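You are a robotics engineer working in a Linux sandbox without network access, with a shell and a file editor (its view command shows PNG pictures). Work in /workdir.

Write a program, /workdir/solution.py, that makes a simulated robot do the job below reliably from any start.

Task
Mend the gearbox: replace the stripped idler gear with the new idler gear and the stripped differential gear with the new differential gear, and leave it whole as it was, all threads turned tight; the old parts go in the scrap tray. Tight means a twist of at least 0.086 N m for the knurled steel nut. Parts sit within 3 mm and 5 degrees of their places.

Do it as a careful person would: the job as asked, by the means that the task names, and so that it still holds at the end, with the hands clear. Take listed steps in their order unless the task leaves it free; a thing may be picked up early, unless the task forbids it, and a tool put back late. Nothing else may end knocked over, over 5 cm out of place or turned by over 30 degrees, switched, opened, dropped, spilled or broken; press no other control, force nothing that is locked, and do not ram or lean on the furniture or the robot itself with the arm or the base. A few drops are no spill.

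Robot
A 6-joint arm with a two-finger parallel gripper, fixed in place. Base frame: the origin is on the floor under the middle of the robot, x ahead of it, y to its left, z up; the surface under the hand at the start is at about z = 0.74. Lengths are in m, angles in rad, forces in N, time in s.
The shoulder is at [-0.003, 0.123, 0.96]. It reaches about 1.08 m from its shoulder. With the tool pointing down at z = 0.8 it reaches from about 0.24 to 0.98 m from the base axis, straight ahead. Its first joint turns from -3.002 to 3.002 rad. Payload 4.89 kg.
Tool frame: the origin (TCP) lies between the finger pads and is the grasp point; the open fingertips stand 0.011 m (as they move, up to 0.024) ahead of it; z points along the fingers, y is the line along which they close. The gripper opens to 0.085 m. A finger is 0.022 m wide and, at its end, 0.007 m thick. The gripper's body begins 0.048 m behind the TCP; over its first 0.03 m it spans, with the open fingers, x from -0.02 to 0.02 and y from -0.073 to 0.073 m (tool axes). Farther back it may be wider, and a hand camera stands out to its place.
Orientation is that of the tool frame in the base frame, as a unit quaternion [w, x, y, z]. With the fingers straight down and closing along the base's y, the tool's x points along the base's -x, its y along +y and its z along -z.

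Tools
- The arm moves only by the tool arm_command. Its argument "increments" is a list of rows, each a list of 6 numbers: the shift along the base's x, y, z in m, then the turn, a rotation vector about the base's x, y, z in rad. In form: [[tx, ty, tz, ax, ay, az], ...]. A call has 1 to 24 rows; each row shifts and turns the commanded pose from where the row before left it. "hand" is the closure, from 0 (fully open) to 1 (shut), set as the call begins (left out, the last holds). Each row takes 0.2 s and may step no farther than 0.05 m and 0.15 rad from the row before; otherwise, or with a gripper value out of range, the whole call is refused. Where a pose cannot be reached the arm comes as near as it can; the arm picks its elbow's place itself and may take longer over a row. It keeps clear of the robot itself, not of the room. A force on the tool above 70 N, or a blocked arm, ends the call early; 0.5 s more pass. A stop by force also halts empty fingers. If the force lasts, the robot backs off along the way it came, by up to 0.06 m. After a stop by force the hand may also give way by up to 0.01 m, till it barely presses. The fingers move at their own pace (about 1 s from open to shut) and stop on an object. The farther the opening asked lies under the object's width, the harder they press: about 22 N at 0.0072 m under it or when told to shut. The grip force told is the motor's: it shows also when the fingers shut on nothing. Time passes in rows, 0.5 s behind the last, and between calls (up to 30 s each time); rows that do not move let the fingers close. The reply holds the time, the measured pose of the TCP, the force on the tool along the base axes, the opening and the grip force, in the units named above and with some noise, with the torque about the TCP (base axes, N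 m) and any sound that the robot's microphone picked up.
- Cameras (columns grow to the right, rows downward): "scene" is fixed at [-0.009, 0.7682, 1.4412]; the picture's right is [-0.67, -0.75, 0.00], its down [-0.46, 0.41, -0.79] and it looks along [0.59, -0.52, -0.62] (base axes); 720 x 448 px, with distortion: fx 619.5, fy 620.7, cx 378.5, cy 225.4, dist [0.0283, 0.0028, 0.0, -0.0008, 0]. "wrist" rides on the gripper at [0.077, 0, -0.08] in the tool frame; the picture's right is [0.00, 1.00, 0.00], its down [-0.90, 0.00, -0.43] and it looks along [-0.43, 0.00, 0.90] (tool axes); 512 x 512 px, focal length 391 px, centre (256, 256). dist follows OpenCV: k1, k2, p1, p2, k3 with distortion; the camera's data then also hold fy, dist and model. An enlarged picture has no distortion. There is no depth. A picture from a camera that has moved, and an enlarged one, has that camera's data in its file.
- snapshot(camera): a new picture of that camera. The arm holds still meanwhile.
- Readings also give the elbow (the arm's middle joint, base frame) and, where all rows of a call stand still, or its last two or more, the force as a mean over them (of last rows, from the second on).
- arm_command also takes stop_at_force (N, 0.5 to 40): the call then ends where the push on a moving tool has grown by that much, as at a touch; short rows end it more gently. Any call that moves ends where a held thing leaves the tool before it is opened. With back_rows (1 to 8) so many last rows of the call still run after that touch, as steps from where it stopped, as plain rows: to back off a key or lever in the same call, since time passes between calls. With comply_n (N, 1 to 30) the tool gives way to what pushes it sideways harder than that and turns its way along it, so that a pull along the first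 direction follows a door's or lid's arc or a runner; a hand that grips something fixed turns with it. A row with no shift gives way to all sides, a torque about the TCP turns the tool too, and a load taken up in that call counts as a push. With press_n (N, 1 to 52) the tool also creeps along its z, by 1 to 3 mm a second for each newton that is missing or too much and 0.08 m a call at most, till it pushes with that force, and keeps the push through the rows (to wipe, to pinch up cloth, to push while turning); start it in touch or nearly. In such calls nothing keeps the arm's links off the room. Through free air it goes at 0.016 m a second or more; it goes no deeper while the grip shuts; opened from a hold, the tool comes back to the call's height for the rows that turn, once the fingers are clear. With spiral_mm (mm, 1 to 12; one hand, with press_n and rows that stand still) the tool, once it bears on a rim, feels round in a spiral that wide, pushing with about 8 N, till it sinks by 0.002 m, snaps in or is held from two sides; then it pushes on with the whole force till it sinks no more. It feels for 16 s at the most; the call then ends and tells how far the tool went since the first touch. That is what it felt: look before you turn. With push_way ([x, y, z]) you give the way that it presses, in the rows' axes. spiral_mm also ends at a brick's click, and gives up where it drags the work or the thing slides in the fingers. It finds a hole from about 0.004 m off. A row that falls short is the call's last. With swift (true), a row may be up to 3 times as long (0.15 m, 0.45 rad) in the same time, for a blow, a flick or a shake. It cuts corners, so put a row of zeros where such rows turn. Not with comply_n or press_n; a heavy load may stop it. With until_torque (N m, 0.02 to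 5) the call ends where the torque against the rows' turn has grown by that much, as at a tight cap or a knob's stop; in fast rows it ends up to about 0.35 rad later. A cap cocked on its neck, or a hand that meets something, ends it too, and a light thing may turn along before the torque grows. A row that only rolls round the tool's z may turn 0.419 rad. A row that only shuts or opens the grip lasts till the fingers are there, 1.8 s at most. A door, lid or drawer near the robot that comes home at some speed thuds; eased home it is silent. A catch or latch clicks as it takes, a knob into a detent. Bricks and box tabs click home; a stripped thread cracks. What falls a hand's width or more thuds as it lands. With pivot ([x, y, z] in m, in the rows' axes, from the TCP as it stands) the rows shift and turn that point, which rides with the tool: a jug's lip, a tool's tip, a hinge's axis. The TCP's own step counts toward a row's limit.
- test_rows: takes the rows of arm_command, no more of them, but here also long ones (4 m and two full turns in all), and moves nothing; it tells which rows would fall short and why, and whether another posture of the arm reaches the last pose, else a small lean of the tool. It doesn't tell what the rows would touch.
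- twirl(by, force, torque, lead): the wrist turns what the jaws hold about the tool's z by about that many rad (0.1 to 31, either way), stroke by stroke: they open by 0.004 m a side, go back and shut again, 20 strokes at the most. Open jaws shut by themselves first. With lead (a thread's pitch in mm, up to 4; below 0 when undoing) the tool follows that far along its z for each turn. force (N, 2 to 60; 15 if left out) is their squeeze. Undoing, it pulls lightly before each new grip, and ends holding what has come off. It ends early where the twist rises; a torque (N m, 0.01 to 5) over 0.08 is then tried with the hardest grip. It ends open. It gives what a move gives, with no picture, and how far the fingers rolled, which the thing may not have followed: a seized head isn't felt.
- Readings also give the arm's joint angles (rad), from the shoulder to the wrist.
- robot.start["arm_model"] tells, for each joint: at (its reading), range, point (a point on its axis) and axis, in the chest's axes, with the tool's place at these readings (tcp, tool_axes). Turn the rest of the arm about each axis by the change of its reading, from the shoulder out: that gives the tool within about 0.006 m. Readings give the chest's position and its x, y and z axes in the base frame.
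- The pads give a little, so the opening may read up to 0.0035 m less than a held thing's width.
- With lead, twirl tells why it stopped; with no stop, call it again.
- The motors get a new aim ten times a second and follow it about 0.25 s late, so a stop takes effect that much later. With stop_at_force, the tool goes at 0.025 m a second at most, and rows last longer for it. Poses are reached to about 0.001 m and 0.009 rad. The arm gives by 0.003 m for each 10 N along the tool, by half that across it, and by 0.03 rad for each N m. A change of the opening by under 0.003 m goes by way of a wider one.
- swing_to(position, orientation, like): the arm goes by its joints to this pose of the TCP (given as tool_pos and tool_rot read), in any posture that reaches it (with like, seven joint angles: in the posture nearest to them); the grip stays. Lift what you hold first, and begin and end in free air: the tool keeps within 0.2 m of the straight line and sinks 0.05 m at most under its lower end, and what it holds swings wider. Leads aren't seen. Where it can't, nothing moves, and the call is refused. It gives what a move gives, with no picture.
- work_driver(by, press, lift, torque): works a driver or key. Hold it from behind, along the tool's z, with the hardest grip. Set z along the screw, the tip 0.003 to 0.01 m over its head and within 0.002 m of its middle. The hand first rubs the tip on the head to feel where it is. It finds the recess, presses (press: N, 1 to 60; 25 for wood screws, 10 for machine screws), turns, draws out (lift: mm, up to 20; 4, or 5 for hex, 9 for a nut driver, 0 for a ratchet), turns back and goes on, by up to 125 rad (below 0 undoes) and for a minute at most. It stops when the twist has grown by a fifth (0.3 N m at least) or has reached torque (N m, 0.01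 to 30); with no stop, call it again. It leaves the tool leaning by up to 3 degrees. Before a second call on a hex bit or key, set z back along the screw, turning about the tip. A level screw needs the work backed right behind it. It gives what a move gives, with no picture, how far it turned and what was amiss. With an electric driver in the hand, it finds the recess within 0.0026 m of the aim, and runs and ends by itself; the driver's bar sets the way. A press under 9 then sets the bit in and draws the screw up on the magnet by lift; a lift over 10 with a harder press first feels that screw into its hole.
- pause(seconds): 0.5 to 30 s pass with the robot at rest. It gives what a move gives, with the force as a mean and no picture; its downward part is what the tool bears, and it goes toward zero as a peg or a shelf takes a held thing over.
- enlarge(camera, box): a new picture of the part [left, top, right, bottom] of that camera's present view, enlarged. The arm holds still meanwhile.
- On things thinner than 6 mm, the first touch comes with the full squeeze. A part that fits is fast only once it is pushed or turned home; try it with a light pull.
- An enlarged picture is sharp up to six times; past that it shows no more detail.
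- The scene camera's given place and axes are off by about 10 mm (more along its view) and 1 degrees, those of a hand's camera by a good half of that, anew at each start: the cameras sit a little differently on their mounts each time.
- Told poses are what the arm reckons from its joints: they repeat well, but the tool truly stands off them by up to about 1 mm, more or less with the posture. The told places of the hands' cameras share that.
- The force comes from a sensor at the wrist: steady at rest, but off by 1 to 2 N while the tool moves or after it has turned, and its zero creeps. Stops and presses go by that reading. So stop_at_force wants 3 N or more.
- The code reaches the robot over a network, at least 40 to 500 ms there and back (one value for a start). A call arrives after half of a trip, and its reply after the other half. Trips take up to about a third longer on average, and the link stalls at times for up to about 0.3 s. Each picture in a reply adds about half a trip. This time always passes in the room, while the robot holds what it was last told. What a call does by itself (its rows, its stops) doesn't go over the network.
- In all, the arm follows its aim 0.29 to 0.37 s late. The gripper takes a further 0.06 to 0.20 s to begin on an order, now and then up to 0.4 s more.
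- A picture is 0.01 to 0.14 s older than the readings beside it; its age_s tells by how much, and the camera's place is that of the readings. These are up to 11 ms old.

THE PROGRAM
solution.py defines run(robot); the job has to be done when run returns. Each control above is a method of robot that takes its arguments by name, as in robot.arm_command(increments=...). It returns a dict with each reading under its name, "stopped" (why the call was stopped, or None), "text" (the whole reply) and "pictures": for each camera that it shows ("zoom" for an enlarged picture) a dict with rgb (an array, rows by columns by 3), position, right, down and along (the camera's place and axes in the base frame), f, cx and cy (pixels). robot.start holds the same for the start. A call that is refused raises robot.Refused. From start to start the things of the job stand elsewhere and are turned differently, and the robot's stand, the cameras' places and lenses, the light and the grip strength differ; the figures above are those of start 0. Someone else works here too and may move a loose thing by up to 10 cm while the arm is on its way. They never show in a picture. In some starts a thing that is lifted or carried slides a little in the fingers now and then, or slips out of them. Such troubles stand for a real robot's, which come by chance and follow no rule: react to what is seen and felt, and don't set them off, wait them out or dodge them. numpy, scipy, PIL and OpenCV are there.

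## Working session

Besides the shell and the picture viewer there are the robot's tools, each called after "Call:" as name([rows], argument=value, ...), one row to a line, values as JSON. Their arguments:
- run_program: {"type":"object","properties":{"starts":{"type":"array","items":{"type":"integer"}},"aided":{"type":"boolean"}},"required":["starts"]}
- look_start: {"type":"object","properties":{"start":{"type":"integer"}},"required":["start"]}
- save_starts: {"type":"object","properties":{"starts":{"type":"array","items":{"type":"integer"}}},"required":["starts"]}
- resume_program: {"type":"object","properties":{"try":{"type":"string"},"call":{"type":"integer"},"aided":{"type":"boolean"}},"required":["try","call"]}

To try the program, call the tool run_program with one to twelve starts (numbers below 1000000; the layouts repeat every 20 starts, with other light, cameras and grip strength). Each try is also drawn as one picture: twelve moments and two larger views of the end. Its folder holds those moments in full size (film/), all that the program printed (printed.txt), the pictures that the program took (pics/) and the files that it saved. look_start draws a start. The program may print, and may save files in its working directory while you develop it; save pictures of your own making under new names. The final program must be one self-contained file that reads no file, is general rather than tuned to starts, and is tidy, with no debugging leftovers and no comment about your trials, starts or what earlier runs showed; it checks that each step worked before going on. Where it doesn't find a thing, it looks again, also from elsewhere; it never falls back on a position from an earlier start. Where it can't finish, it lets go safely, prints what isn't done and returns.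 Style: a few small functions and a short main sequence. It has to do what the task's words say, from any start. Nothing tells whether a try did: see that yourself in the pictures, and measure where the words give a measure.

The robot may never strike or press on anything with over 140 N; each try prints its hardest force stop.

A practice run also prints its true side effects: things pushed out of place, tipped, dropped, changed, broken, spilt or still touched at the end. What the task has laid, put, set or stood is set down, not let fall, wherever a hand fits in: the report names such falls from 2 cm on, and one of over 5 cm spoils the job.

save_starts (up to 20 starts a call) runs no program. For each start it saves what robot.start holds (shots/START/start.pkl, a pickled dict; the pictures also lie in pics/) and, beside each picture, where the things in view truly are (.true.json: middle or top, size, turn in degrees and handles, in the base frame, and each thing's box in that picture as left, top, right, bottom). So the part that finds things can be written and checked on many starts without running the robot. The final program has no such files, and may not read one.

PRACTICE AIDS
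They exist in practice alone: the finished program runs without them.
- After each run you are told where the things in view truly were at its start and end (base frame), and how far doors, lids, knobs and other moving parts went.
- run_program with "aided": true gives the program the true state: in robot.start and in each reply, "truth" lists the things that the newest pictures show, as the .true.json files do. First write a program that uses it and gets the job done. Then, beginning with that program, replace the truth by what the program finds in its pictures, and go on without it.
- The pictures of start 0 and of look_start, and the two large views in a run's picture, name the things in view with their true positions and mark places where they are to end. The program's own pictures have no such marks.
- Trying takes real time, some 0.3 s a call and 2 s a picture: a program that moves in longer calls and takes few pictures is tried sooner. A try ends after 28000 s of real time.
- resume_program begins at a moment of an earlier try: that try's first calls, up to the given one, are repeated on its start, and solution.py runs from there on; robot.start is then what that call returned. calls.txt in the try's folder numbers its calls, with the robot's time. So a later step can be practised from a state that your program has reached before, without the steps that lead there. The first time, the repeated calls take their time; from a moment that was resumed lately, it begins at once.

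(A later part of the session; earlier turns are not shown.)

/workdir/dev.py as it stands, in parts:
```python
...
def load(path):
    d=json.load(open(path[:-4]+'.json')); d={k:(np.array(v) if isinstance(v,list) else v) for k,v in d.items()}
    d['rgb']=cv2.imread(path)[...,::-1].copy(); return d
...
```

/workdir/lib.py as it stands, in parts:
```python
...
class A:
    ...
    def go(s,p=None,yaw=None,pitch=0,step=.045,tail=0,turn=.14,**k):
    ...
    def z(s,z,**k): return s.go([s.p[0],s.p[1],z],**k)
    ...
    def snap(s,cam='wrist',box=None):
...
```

View /workdir/v/a.jpg

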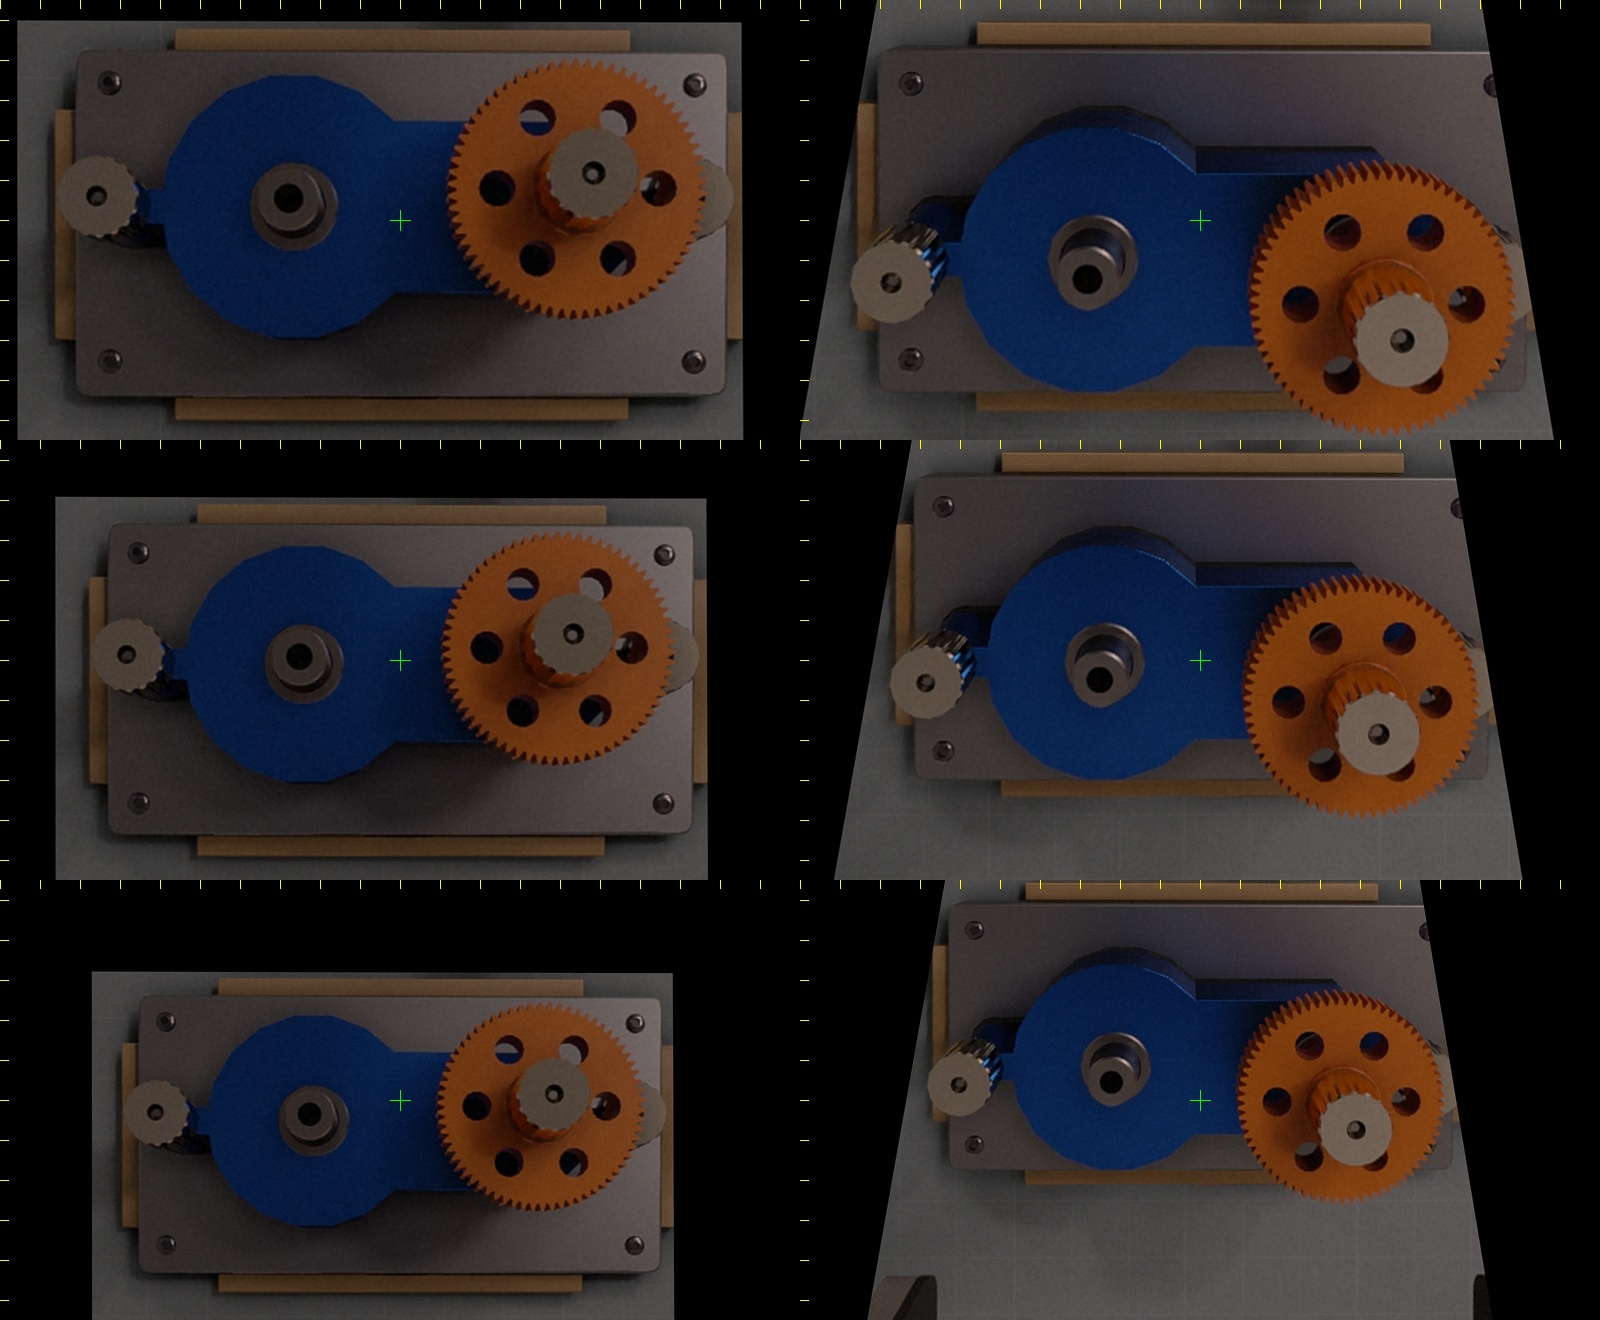

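```bash
cd /workdir; ls . runs; cat dev.py | head -30; python3 - <<'E'
import json
for i in (2,3,8,10,18):
    for t in json.load(open(f'/workdir/shots/{i}/pics/000_scene.true.json'))['things']:
        if t['name'] in('idler gear','differential gear'): print(i,t['name'],t['centre'],t['tilt'])
E
```

```text
.:
c0.npy
dev.py
e1.py
lib.py
m.py
pics
runs
shots
show_truth.py
solution.py
start0
v

runs:
002_start0
003_start0
004_start0
005_start0
006_start0
007_start0
008_start0
009_start0
import numpy as np, cv2, json, glob
from scipy.spatial.transform import Rotation as Rot
from scipy.optimize import least_squares
np.set_printoptions(precision=4,suppress=True,linewidth=200)
def load(path):
    d=json.load(open(path[:-4]+'.json')); d={k:(np.array(v) if isinstance(v,list) else v) for k,v in d.items()}
    d['rgb']=cv2.imread(path)[...,::-1].copy(); return d
def campose(p,c):
    R=Rot.from_matrix(np.c_[p['right'],p['down'],p['along']]).as_matrix()
    return R@Rot.from_rotvec(c[3:]).as_matrix(), p['position']+R@c[:3]
def proj(p,c,P):
    R,t=campose(p,c); q=(np.asarray(P)-t)@R
    return q[...,:2]/q[...,2:]*p['f']+[p['cx'],p['cy']]
def ortho(p,c,centre,half,res):
    gx,gy=np.meshgrid(np.arange(-half[0],half[0],res),np.arange(-half[1],half[1],res),indexing='ij')
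    P=np.stack([gx,gy,0*gx],-1)+centre
    uv=(proj(p,c,P)-.5).astype(np.float32)
    return cv2.remap(p['rgb'],uv[...,0],uv[...,1],cv2.INTER_CUBIC)
2 idler gear [0.477, 0.253, 0.756] 0
2 differential gear [0.554, 0.048, 0.759] 13
3 idler gear [0.298, -0.688, 0.756] 0
3 differential gear [0.054, -0.535, 0.76] 16
8 idler gear [0.333, -0.545, 0.752] 28
8 differential gear [0.026, -0.649, 0.763] 0
10 idler gear [0.382, 0.628, 0.756] 0
10 differential gear [0.281, 0.485, 0.76] 15
18 idler gear [0.447, -0.569, 0.756] 0
18 differential gear [0.251, -0.548, 0.762] 20
```

```bash
cd /workdir && ls && cat lib.py && cat dev.py && cat m.py && ls runs && ls shots/0 shots/0/pics
```

```text
c0.npy
dev.py
e1.py
lib.py
m.py
pics
runs
shots
show_truth.py
solution.py
start0
v
import numpy as np, cv2, pickle, time
from scipy.spatial.transform import Rotation as Rot
np.set_printoptions(precision=4,suppress=True,linewidth=200)
def R_of(r):
    w,x,y,z=r['tool_rot']; return Rot.from_quat([x,y,z,w])
def down(yaw,pitch=0):
    return Rot.from_euler('z',yaw)*Rot.from_euler('y',np.pi+pitch)
SKIP=('tool_pos','tool_rot','contact_force','ft_torque','finger_gap','grip_force','joint','elbow','chest','clock')
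def tip(gap): return np.interp(gap,[0,.017,.025,.034,.042,.051,.0685,.0853],[.0244,.0246,.0243,.0236,.0227,.0212,.0173,.0113])
def hand_for(gap): return float(np.interp(gap,[0,.0088,.0172,.0252,.0344,.0424,.0512,.0685,.0853],[1,.9,.8,.7,.6,.5,.4,.2,0]))
class A:
    def __init__(s,robot): s.r=robot; s.last=robot.start; s.sync(); s.seen=None
    def sync(s):
        s.p=np.array(s.last['tool_pos']); s.R=R_of(s.last)
        y=s.R.apply([0,1,0]); yaw=np.arctan2(-y[0],y[1]); j=s.last['joint angles']; g=j[0]-j[6]
        s.yaw=g+(yaw-g+np.pi)%(2*np.pi)-np.pi; s.pitch=0
    def log(s,tag,r):
        s.last=r if 'tool_pos' in r else s.last
        if 'tool_pos' not in r: return r
        R=R_of(r); z=R.apply([0,0,1]); x=R.apply([-1,0,0])
        ex=' | '.join(l for l in r['text'].split('\n') if not l.startswith(SKIP))
        print(f"{tag} t={r['clock']} p={r['tool_pos']} yaw={np.arctan2(x[1],x[0]):.3f} z={z[:2].round(3)} F={r['contact_force']} T={r['ft_torque']} gap={r['finger_gap']} g={r['grip_force']} {ex[:260]}")
        return r
    def go(s,p=None,yaw=None,pitch=0,step=.045,tail=0,turn=.14,**k):
        p=s.p if p is None else np.array(p,float); yaw=s.yaw if yaw is None else yaw
        d=p-s.p
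        n=int(max(1,np.ceil(np.linalg.norm(d)/step),np.ceil(np.hypot(yaw-s.yaw,pitch-s.pitch)/turn)))
        Rs=[s.R]+[down(s.yaw+(yaw-s.yaw)*i/n,s.pitch+(pitch-s.pitch)*i/n) for i in range(1,n+1)]
        rows=[list(np.r_[d/n,(Rs[i+1]*Rs[i].inv()).as_rotvec()]) for i in range(n)]+[[0]*6]*tail
        while rows:
            r=s.log('go',s.r.arm_command(increments=rows[:24],**k)); rows=rows[24:]
            if r['stopped']:
                q=np.array(r['tool_pos'])
                if yaw==s.yaw and pitch==s.pitch and np.linalg.norm(d)>0: s.p=s.p+d*np.dot(q-s.p,d)/np.dot(d,d); s.R=Rs[-1]
                else: s.sync()
                return r
        s.p=p; s.R=Rs[-1]; s.yaw=yaw; s.pitch=pitch
        return r
    def by(s,d,**k): return s.go(s.p+np.array(d),**k)
    def z(s,z,**k): return s.go([s.p[0],s.p[1],z],**k)
    def hand(s,h): return s.log(f'hand {h:.2f}',s.r.arm_command(increments=[[0]*6],hand=h))
    def gap(s,g): return s.hand(hand_for(g))
    def cmd(s,tag,**k):
        r=s.log(tag,s.r.arm_command(**k)); s.sync(); return r
    def twirl(s,**k):
        r=s.log(f'twirl {k}',s.r.twirl(**k)); s.sync(); return r
    def snap(s,cam='wrist',box=None):
        r=s.r.snapshot(camera=cam) if box is None else s.r.enlarge(camera=cam,box=box)
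        if 'truth' in r:
            s.seen=s.seen or set()
            for t in r['truth']:
                if 'centre' in t and not t['name'].startswith(('gearbox b','gearbox l','scrap')):
                    k=f"{t['name']} {t['centre']} yaw {t['yaw']} tilt {t['tilt']}"
                    if k not in s.seen: print('     ',k); s.seen.add(k)
        return r
    def roll(s,yaw,hand=None,wait=0,dz=0,step=.41,tail=0,**k):
        d=yaw-s.yaw; n=int(np.ceil(abs(d)/step))
        rows=[[0]*6]*wait+[[0,0,0,0,0,d/n]]*n+[[0]*6]*tail
        if dz: rows[wait-1]=[0,0,dz,0,0,0]
        if hand is not None: k['hand']=hand
        r=s.log('roll',s.r.arm_command(increments=rows,**k))
        s.p=s.p+[0,0,dz]
        if r['stopped']:
            p=s.p; s.sync(); s.p=p
        else: s.yaw=yaw
        s.R=down(s.yaw)
        return r
import numpy as np, cv2, json, glob
from scipy.spatial.transform import Rotation as Rot
from scipy.optimize import least_squares
np.set_printoptions(precision=4,suppress=True,linewidth=200)
def load(path):
    d=json.load(open(path[:-4]+'.json')); d={k:(np.array(v) if isinstance(v,list) else v) for k,v in d.items()}
    d['rgb']=cv2.imread(path)[...,::-1].copy(); return d
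def campose(p,c):
    R=Rot.from_matrix(np.c_[p['right'],p['down'],p['along']]).as_matrix()
    return R@Rot.from_rotvec(c[3:]).as_matrix(), p['position']+R@c[:3]
def proj(p,c,P):
    R,t=campose(p,c); q=(np.asarray(P)-t)@R
    return q[...,:2]/q[...,2:]*p['f']+[p['cx'],p['cy']]
def ortho(p,c,centre,half,res):
    gx,gy=np.meshgrid(np.arange(-half[0],half[0],res),np.arange(-half[1],half[1],res),indexing='ij')
    P=np.stack([gx,gy,0*gx],-1)+centre
    uv=(proj(p,c,P)-.5).astype(np.float32)
    return cv2.remap(p['rgb'],uv[...,0],uv[...,1],cv2.INTER_CUBIC)
import sys,cv2,numpy as np
# m.py out cols scale files...
out,cols,sc=sys.argv[1],int(sys.argv[2]),float(sys.argv[3])
fs=sys.argv[4:]
ims=[cv2.imread(f) for f in fs]
ims=[cv2.resize(i,None,fx=sc,fy=sc,interpolation=cv2.INTER_CUBIC if sc>1 else cv2.INTER_AREA) for i in ims]
H=max(i.shape[0] for i in ims);W=max(i.shape[1] for i in ims)
rows=(len(ims)+cols-1)//cols
M=np.zeros((rows*H,cols*W,3),np.uint8)
for k,(i,f) in enumerate(zip(ims,fs)):
    i=(255*(i/255.)**.75).astype(np.uint8)
    cv2.putText(i,f.split('/')[-1][:-4],(5,18),0,.6,(0,255,255),1)
    M[k//cols*H:k//cols*H+i.shape[0],k%cols*W:k%cols*W+i.shape[1]]=i
cv2.imwrite(out,M,[1,92])
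002_start0
003_start0
004_start0
005_start0
006_start0
007_start0
008_start0
009_start0
shots/0:
pics
start.pkl

shots/0/pics:
000_scene.json
000_scene.png
000_scene.true.json
000_wrist.json
000_wrist.png
000_wrist.true.json
```

```bash
cd /workdir && cat e1.py && cat show_truth.py && cat shots/0/pics/*scene*.true.json | head -150
```

```text
O=np.array([.544,.319,0]); H=np.pi/2
def G(u,v,z): return O+np.array([v,u,z])
def nut(a):
    r=a.r.snapshot(camera='wrist')
    return [(t['yaw']) for t in r['truth'] if 'nut' in t['name'] and abs(t['centre'][1]-.253)<.01]
def tz(a,n=4):
    return np.mean([a.r.pause(seconds=.5)['ft_torque'][2] for i in range(n)])
def step(a,d,tag,n=3):
    k=max(1,int(abs(d)/.05))
    r=a.r.arm_command(increments=[[0,0,0,0,0,d/k]]*k); a.yaw+=d; a.R=down(a.yaw); a.last=r
    print(tag,f"yaw={np.degrees(a.yaw):.1f} T={r['ft_torque'][2]} mean={tz(a,n):.3f} gap={r['finger_gap']} g={r['grip_force']} nut={nut(a)}")
def run(robot):
    a=A(robot); a.go(G(-.066,0,.865),0,hand=hand_for(.03)); a.z(.82); a.z(.8068,step=.004,stop_at_force=5)
    print('zero',tz(a)); a.hand(1); print('zero',tz(a))
    for i in range(6): step(a,.06,'loosen',2)
    step(a,.4,'loosen'); step(a,-.3,'tighten')
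    for i in range(12): step(a,-.06,'tighten',2)
    for i in range(3): step(a,-.3,'slip')
    a.gap(.026); print('open',tz(a),nut(a))
    a.roll(0)
    r=a.twirl(by=1,force=60,torque=.2,lead=.7); print(nut(a))
    r=a.twirl(by=1,force=60,torque=.1,lead=.7); print(nut(a))
    a.go(G(-.066,0,.8068),0); a.hand(1); a.roll(1.5); print(nut(a))
    r=a.twirl(by=3,force=60,torque=.12,lead=.7); print(nut(a))
    a.go(G(-.066,0,.8068),0); a.hand(1); a.roll(1.5); print(nut(a))
    a.roll(-1.5); print('fast',nut(a))
    a.gap(.026); a.z(.865)
import json,pickle,sys
for i in range(20):
    s=pickle.load(open(f'shots/{i}/start.pkl','rb'))
    T={}
    for c in('scene','wrist'):
        for t in json.load(open(f'shots/{i}/pics/000_{c}.true.json'))['things']:
            T[(t['name'],tuple(t.get('centre',t.get('top'))))]=t
    print('==',i,s['tool_pos'],s['tool_rot'],s['pictures']['scene']['position'], s['joint angles'],s['chest position'])
    for (n,c),t in sorted(T.items()):
        print('   ',n,c,t['size'],t['yaw'],t.get('foot_top_z'))
{"time_s": 0.0, "things": [{"name": "idler gear", "centre": [0.468, 0.348, 0.756], "size": [0.027, 0.027, 0.014], "yaw": -77.0, "tilt": 0, "foot_top_z": [0.749, 0.763], "box": [368, 308, 389, 329]}, {"name": "differential gear", "centre": [0.347, 0.22, 0.754], "size": [0.049, 0.049, 0.028], "yaw": -14.0, "tilt": 0, "foot_top_z": [0.74, 0.768], "box": [479, 309, 516, 341]}, {"name": "gearbox cover", "centre": [0.544, 0.319, 0.772], "size": [0.146, 0.061, 0.018], "yaw": -90.0, "tilt": 0, "foot_top_z": [0.763, 0.781], "box": [321, 250, 395, 302]}, {"name": "spur gear", "centre": [0.544, 0.357, 0.8], "size": [0.053, 0.053, 0.01], "yaw": -90.0, "tilt": 0, "foot_top_z": [0.795, 0.805], "box": [322, 259, 358, 288]}, {"name": "knurled steel nut", "centre":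 [0.544, 0.385, 0.787], "size": [0.018, 0.018, 0.012], "yaw": -90.0, "tilt": 0, "foot_top_z": [0.781, 0.793], "box": [319, 281, 332, 294]}, {"name": "knurled steel nut", "centre": [0.544, 0.253, 0.787], "size": [0.018, 0.018, 0.012], "yaw": -90.0, "tilt": 0, "foot_top_z": [0.781, 0.793], "box": [385, 242, 397, 255]}, {"name": "knurled steel nut", "centre": [0.544, 0.357, 0.811], "size": [0.018, 0.018, 0.012], "yaw": -90.0, "tilt": 0, "foot_top_z": [0.805, 0.817], "box": [333, 260, 346, 273]}, {"name": "stripped differential gear", "centre": [0.544, 0.295, 0.777], "size": [0.049, 0.049, 0.028], "yaw": -90.0, "tilt": 0, "foot_top_z": [0.763, 0.791], "box": [366, 256, 376, 266]}, {"name": "scrap", "top": [0.604, 0.531, 0.753], "size": [0.124, 0.104], "yaw": -90.0}, {"name": "gearbox case", "centre": [0.544, 0.321, 0.782], "size": [0.17, 0.09, 0.067], "yaw": -90.0, "tilt": 0, "foot_top_z": [0.749, 0.816], "box": [299, 246, 416, 328]}, {"name": "gearbox board", "centre": [0.569, 0.316, 0.747], "size": [0.6, 0.23, 0.014], "yaw": -90.0, "tilt": 0, "foot_top_z": [0.74, 0.754], "box": [141, 176, 524, 439]}, {"name": "scrap tray", "centre": [0.604, 0.531, 0.76], "size": [0.13, 0.11, 0.022], "yaw": -90.0, "tilt": 0, "foot_top_z": [0.749, 0.771], "box": [161, 283, 277, 375]}]}
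```

```bash
cd /workdir && python3 m.py v/a.jpg 3 1 runs/006_start0/pics/002_wrist.png runs/006_start0/pics/005_wrist.png runs/006_start0/pics/007_wrist.png runs/006_start0/pics/204_wrist.png runs/006_start0/pics/246_wrist.png runs/002_start0/pics/009_zoom.png; ls runs/00*/pics | head -200 | tr '\n' ' '
```

```text
runs/002_start0/pics: 000_scene.json 000_scene.png 000_wrist.json 000_wrist.png 001_zoom.json 001_zoom.png 002_zoom.json 002_zoom.png 003_zoom.json 003_zoom.png 004_zoom.json 004_zoom.png 005_zoom.json 005_zoom.png 007_wrist.json 007_wrist.png 009_zoom.json 009_zoom.png 011_wrist.json 011_wrist.png 015_wrist.json 015_wrist.png 016_zoom.json 016_zoom.png 020_wrist.json 020_wrist.png 025_wrist.json 025_wrist.png  runs/003_start0/pics: 000_scene.json 000_scene.png 000_wrist.json 000_wrist.png 072_wrist.json 072_wrist.png 075_wrist.json 075_wrist.png 078_wrist.json 078_wrist.png 079_zoom.json 079_zoom.png  runs/004_start0/pics: 083_wrist.json 083_wrist.png 084_zoom.json 084_zoom.png 086_wrist.json 086_wrist.png 087_zoom.json 087_zoom.png 088_zoom.json 088_zoom.png  runs/005_start0/pics: 089_zoom.json 089_zoom.png 093_zoom.json 093_zoom.png 097_wrist.json 097_wrist.png 099_wrist.json 099_wrist.png 100_zoom.json 100_zoom.png 103_zoom.json 103_zoom.png 105_zoom.json 105_zoom.png 108_zoom.json 108_zoom.png 112_zoom.json 112_zoom.png 115_wrist.json 115_wrist.png 117_wrist.json 117_wrist.png 118_zoom.json 118_zoom.png 122_zoom.json 122_zoom.png 130_zoom.json 130_zoom.png 134_zoom.json 134_zoom.png 137_wrist.json 137_wrist.png 139_wrist.json 139_wrist.png 140_zoom.json 140_zoom.png 143_zoom.json 143_zoom.png 144_zoom.json 144_zoom.png 148_zoom.json 148_zoom.png 153_zoom.json 153_zoom.png 156_wrist.json 156_wrist.png 158_wrist.json 158_wrist.png 159_zoom.json 159_zoom.png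 162_zoom.json 162_zoom.png 164_wrist.json 164_wrist.png 166_zoom.json 166_zoom.png 168_zoom.json 168_zoom.png 172_zoom.json 172_zoom.png 175_wrist.json 175_wrist.png 177_wrist.json 177_wrist.png 178_zoom.json 178_zoom.png 179_zoom.json 179_zoom.png 181_wrist.json 181_wrist.png 182_zoom.json 182_zoom.png 185_wrist.json 185_wrist.png 186_zoom.json 186_zoom.png 189_wrist.json 189_wrist.png 190_zoom.json 190_zoom.png 194_zoom.json 194_zoom.png 196_zoom.json 196_zoom.png 198_zoom.json 198_zoom.png 202_zoom.json 202_zoom.png 205_wrist.json 205_wrist.png 207_wrist.json 207_wrist.png 208_zoom.json 208_zoom.png 211_zoom.json 211_zoom.png 213_zoom.json 213_zoom.png 216_zoom.json 216_zoom.png 220_zoom.json 220_zoom.png 223_wrist.json 223_wrist.png 225_wrist.json 225_wrist.png 226_zoom.json 226_zoom.png 227_zoom.json 227_zoom.png 229_wrist.json 229_wrist.png 230_zoom.json 230_zoom.png 233_wrist.json 233_wrist.png 234_zoom.json 234_zoom.png  runs/006_start0/pics: 000_scene.json 000_scene.png 000_wrist.json 000_wrist.png 002_wrist.json 002_wrist.png 005_wrist.json 005_wrist.png 007_wrist.json 007_wrist.png 010_zoom.json 010_zoom.png 043_zoom.json 043_zoom.png 051_wrist.json 051_wrist.png 053_zoom.json 053_zoom.png 059_zoom.json 059_zoom.png 067_wrist.json 067_wrist.png 069_zoom.json [ WARN:0@0.043] global loadsave.cpp:275 findDecoder imread_('runs/006_start0/pics/204_wrist.png'): can't open/read file: check file path/integrity
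[ WARN:0@0.044] global loadsave.cpp:275 findDecoder imread_('runs/006_start0/pics/246_wrist.png'): can't open/read file: check file path/integrity
Traceback (most recent call last):
  File "/workdir/m.py", line 6, in <module>
    ims=[cv2.resize(i,None,fx=sc,fy=sc,interpolation=cv2.INTER_CUBIC if sc>1 else cv2.INTER_AREA) for i in ims]
         ~~~~~~~~~~^^^^^^^^^^^^^^^^^^^^^^^^^^^^^^^^^^^^^^^^^^^^^^^^^^^^^^^^^^^^^^^^^^^^^^^^^^^^^^
cv2.error: OpenCV(4.12.0) /io/opencv/modules/imgproc/src/resize.cpp:4208: error: (-215:Assertion failed) !ssize.empty() in function 'resize'
```

View /workdir/v/a.jpg

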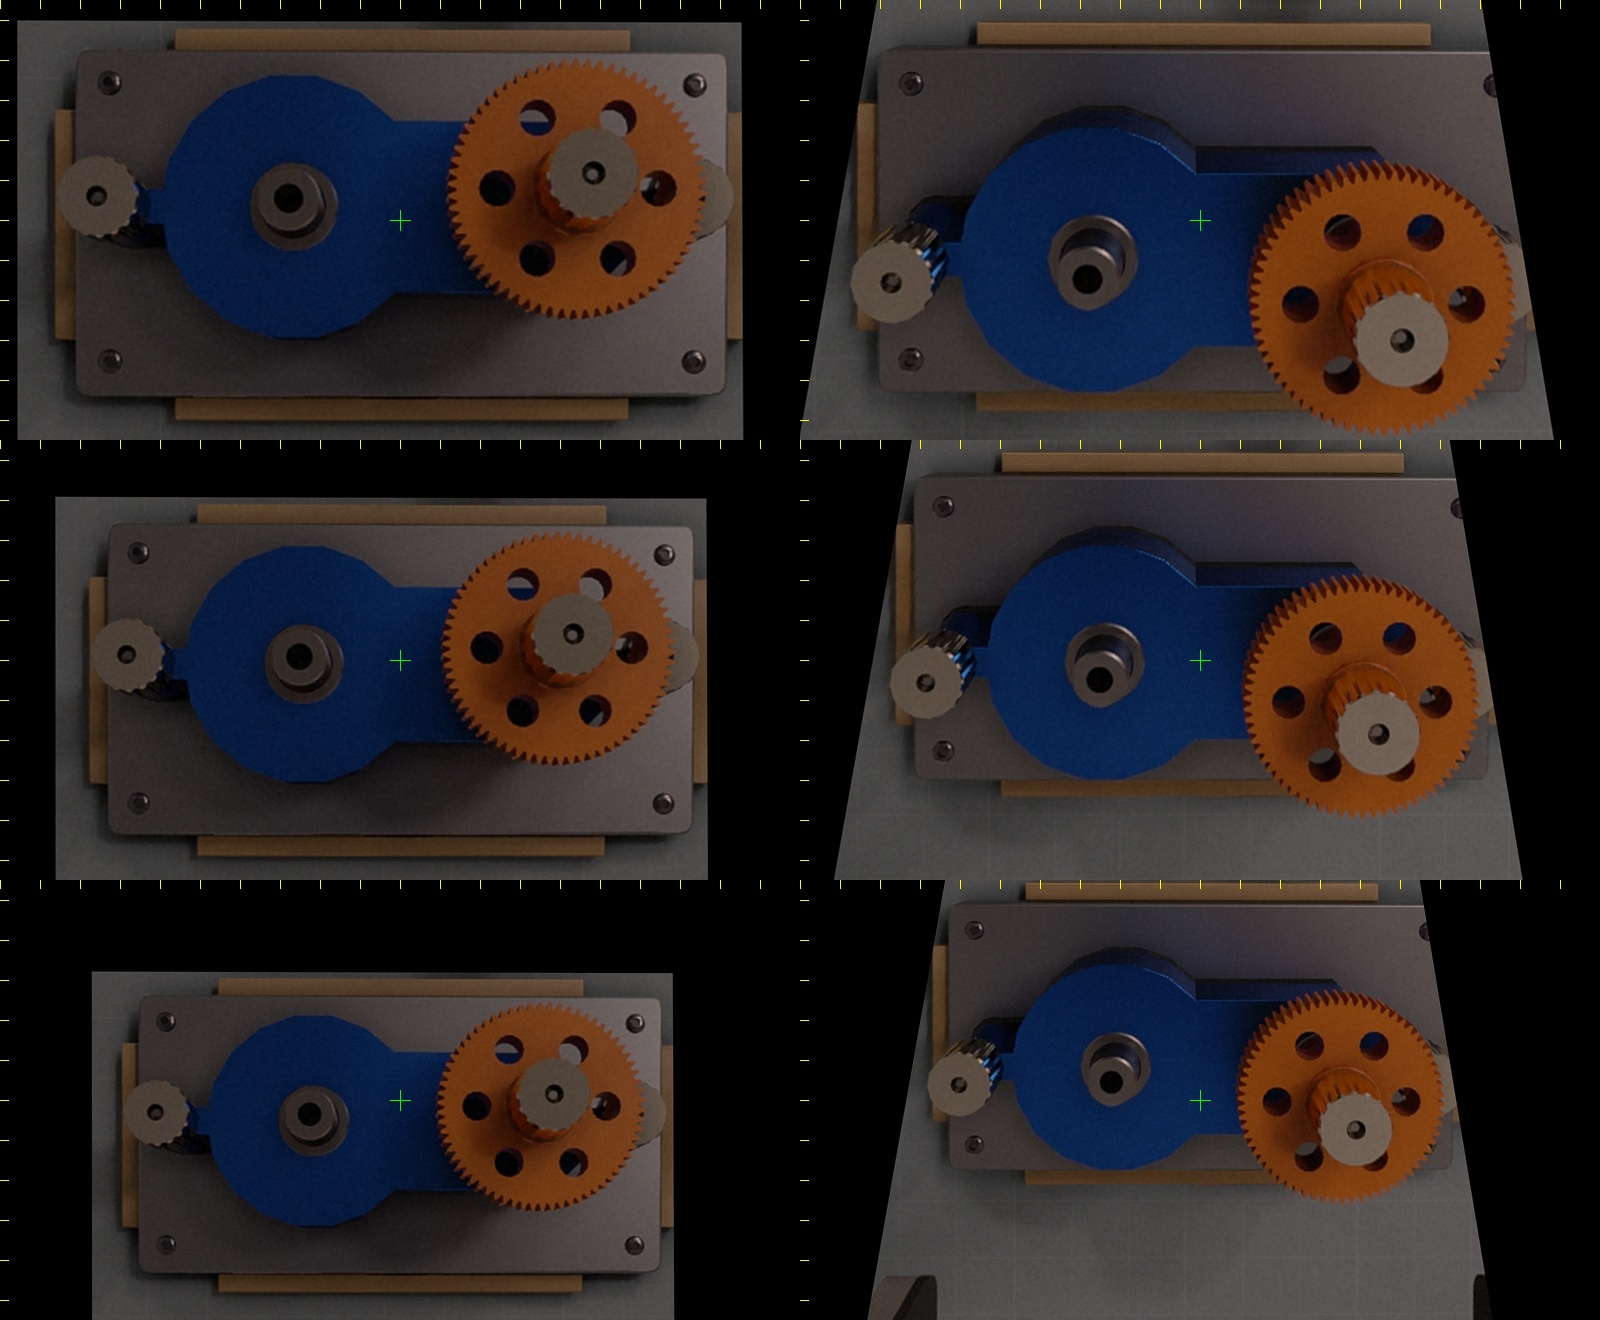

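View /workdir/start0/pics/000_scene.png

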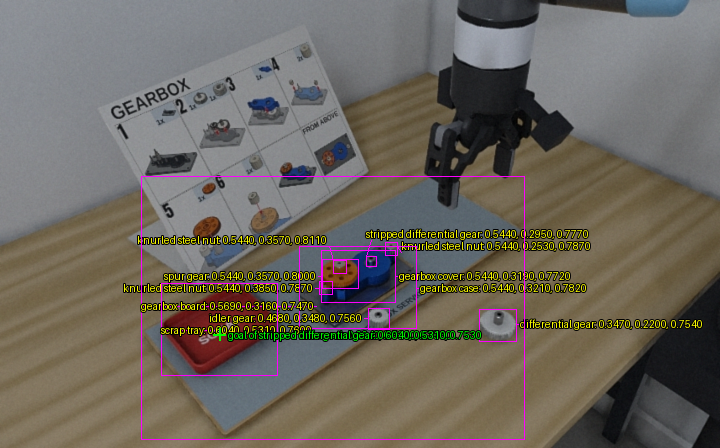

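```bash
cd /workdir && for r in 006 007 008; do echo $r; ls runs/${r}_start0/pics/*.png | xargs -n1 basename | tr '\n' ' '; echo; done; P=runs/006_start0/pics; python3 m.py v/a.jpg 3 1 $P/002_wrist.png $P/005_wrist.png $P/007_wrist.png $P/204_*.png $P/246_*.png runs/002_start0/pics/009_zoom.png; cat $P/002_wrist.json; cat $P/204_*.json
```

```text
006
000_scene.png 000_wrist.png 002_wrist.png 005_wrist.png 007_wrist.png 010_zoom.png 043_zoom.png 051_wrist.png 053_zoom.png 059_zoom.png 067_wrist.png 069_zoom.png 143_zoom.png 150_wrist.png 152_zoom.png 179_zoom.png 186_wrist.png 188_zoom.png 192_wrist.png 194_zoom.png 201_wrist.png 203_wrist.png 204_zoom.png 205_zoom.png 207_wrist.png 208_zoom.png 211_wrist.png 212_zoom.png 215_zoom.png 220_zoom.png 222_zoom.png 228_wrist.png 230_zoom.png 234_zoom.png 236_zoom.png 243_wrist.png 245_wrist.png 246_zoom.png 247_zoom.png 249_wrist.png 250_zoom.png 253_wrist.png 254_zoom.png 
007
261_zoom.png 266_zoom.png 269_zoom.png 299_zoom.png 302_zoom.png 307_zoom.png 309_zoom.png 312_zoom.png 315_zoom.png 321_zoom.png 324_zoom.png 343_zoom.png 348_zoom.png 350_zoom.png 354_zoom.png 
008
261_zoom.png 266_zoom.png 270_zoom.png 272_zoom.png 278_zoom.png 283_zoom.png 287_zoom.png 289_zoom.png 295_zoom.png 300_zoom.png 305_zoom.png 308_wrist.png 312_zoom.png 317_zoom.png 321_zoom.png 323_zoom.png 327_zoom.png 330_zoom.png 333_zoom.png 338_zoom.png 341_wrist.png 344_zoom.png 350_zoom.png 354_zoom.png 356_zoom.png 407_zoom.png 410_zoom.png 416_zoom.png 419_wrist.png 422_zoom.png 427_zoom.png 431_zoom.png 434_wrist.png 437_zoom.png 443_zoom.png 447_zoom.png 449_zoom.png 451_zoom.png 454_zoom.png 457_zoom.png 460_zoom.png 466_zoom.png 469_wrist.png 
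{"position": [0.5432, 0.3965, 0.9795], "right": [1.0, 0.0027, -0.0006], "down": [0.0028, -0.9026, 0.4304], "along": [0.0007, -0.4304, -0.9026], "f": 391.3, "cx": 256.0, "cy": 256.0, "age_s": 0.021}{"position": [0.4653, 0.3185, 0.9445], "right": [-0.003, 1.0, -0.0004], "down": [0.9008, 0.0028, 0.4343], "along": [0.4343, 0.0008, -0.9008], "f": 667.8, "cx": 256.0, "cy": 215.0, "age_s": 0.026}
```

View /workdir/v/a.jpg

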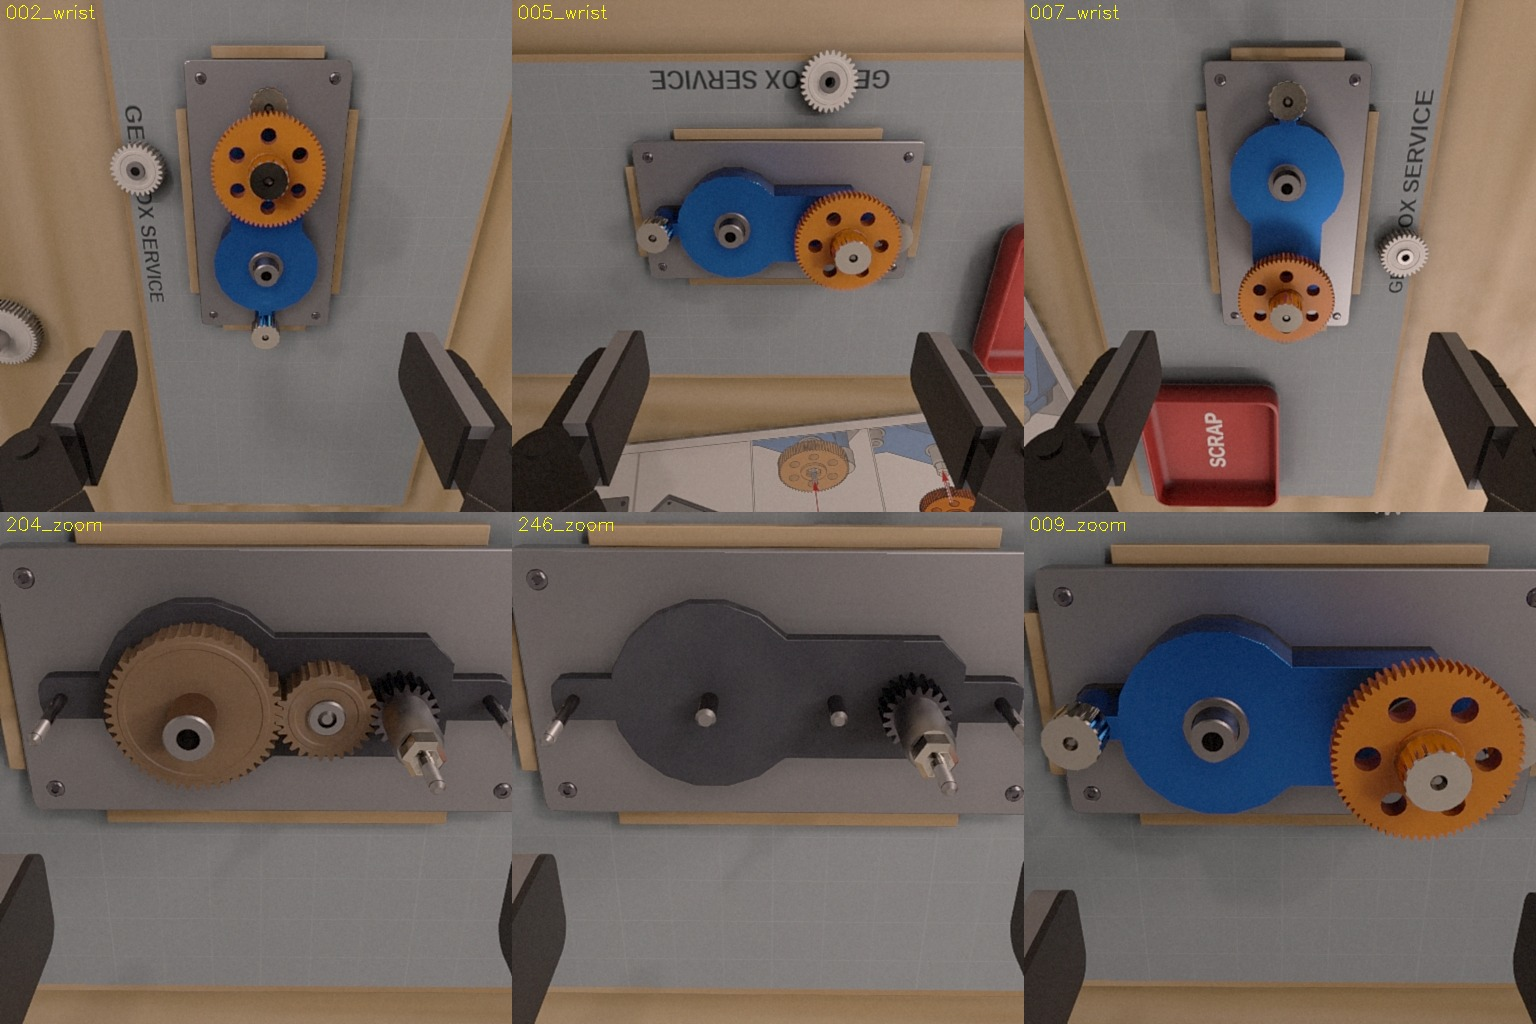

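```bash
cd /workdir && cat > e2.py <<'EOF'
def run(robot):
    a=A(robot); T=robot.start['truth']
    c=[t for t in T if t['name']=='gearbox cover'][0]
    O=np.array(c['centre'])*[1,1,0]; psi=np.radians(c['yaw']+90); psi=(psi+np.pi)%(2*np.pi)-np.pi
    print('O',O,psi)
    def G(u,v,z): return O+Rot.from_euler('z',psi).apply([v,u,z])
    a.go([a.p[0],a.p[1],1.08])
    p=G(0,-.08,1.08)
    a0,a1=np.arctan2(a.p[1]-.123,a.p[0]),np.arctan2(p[1]-.123,p[0]); r0,r1=np.hypot(a.p[1]-.123,a.p[0]),np.hypot(p[1]-.123,p[0]); y0=a.yaw
    for f in (.25,.5,.75,1):
        an=a0+(a1-a0)*f; r=r0+(r1-r0)*f
        a.go([r*np.cos(an),.123+r*np.sin(an),1.08],y0+(psi-y0)*f)
    a.snap()
    a.go(G(-.2,-.08,1.0),psi); a.snap()
    a.go(G(0,-.08,1.0),psi); a.snap()
    a.go(G(.2,0,1.0),psi); a.snap()
    a.go(G(0,0,.92),psi)
    for y in (-1.57,0,1.57):
        a.go(G(0,0,.885),psi+y); a.snap()
    a.go(G(0,0,.92),psi); a.go(G(0,-.1,1.0),psi)
    r=a.snap('scene'); T=r['truth']+T
    for n in('idler gear','differential gear'):
        t=[t for t in T if t['name']==n]
        if not t: continue
        p=np.array(t[0]['centre'])
        a.go([p[0],p[1],.95],psi); a.go([p[0],p[1],.87],psi); a.snap(); a.snap(box=[156,156,356,356])
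        a.go([p[0],p[1],.87],psi+1.57); a.snap(box=[156,156,356,356]); a.z(.95)
EOF
cat lib.py e2.py > solution.py
```

```text
(no output)
```

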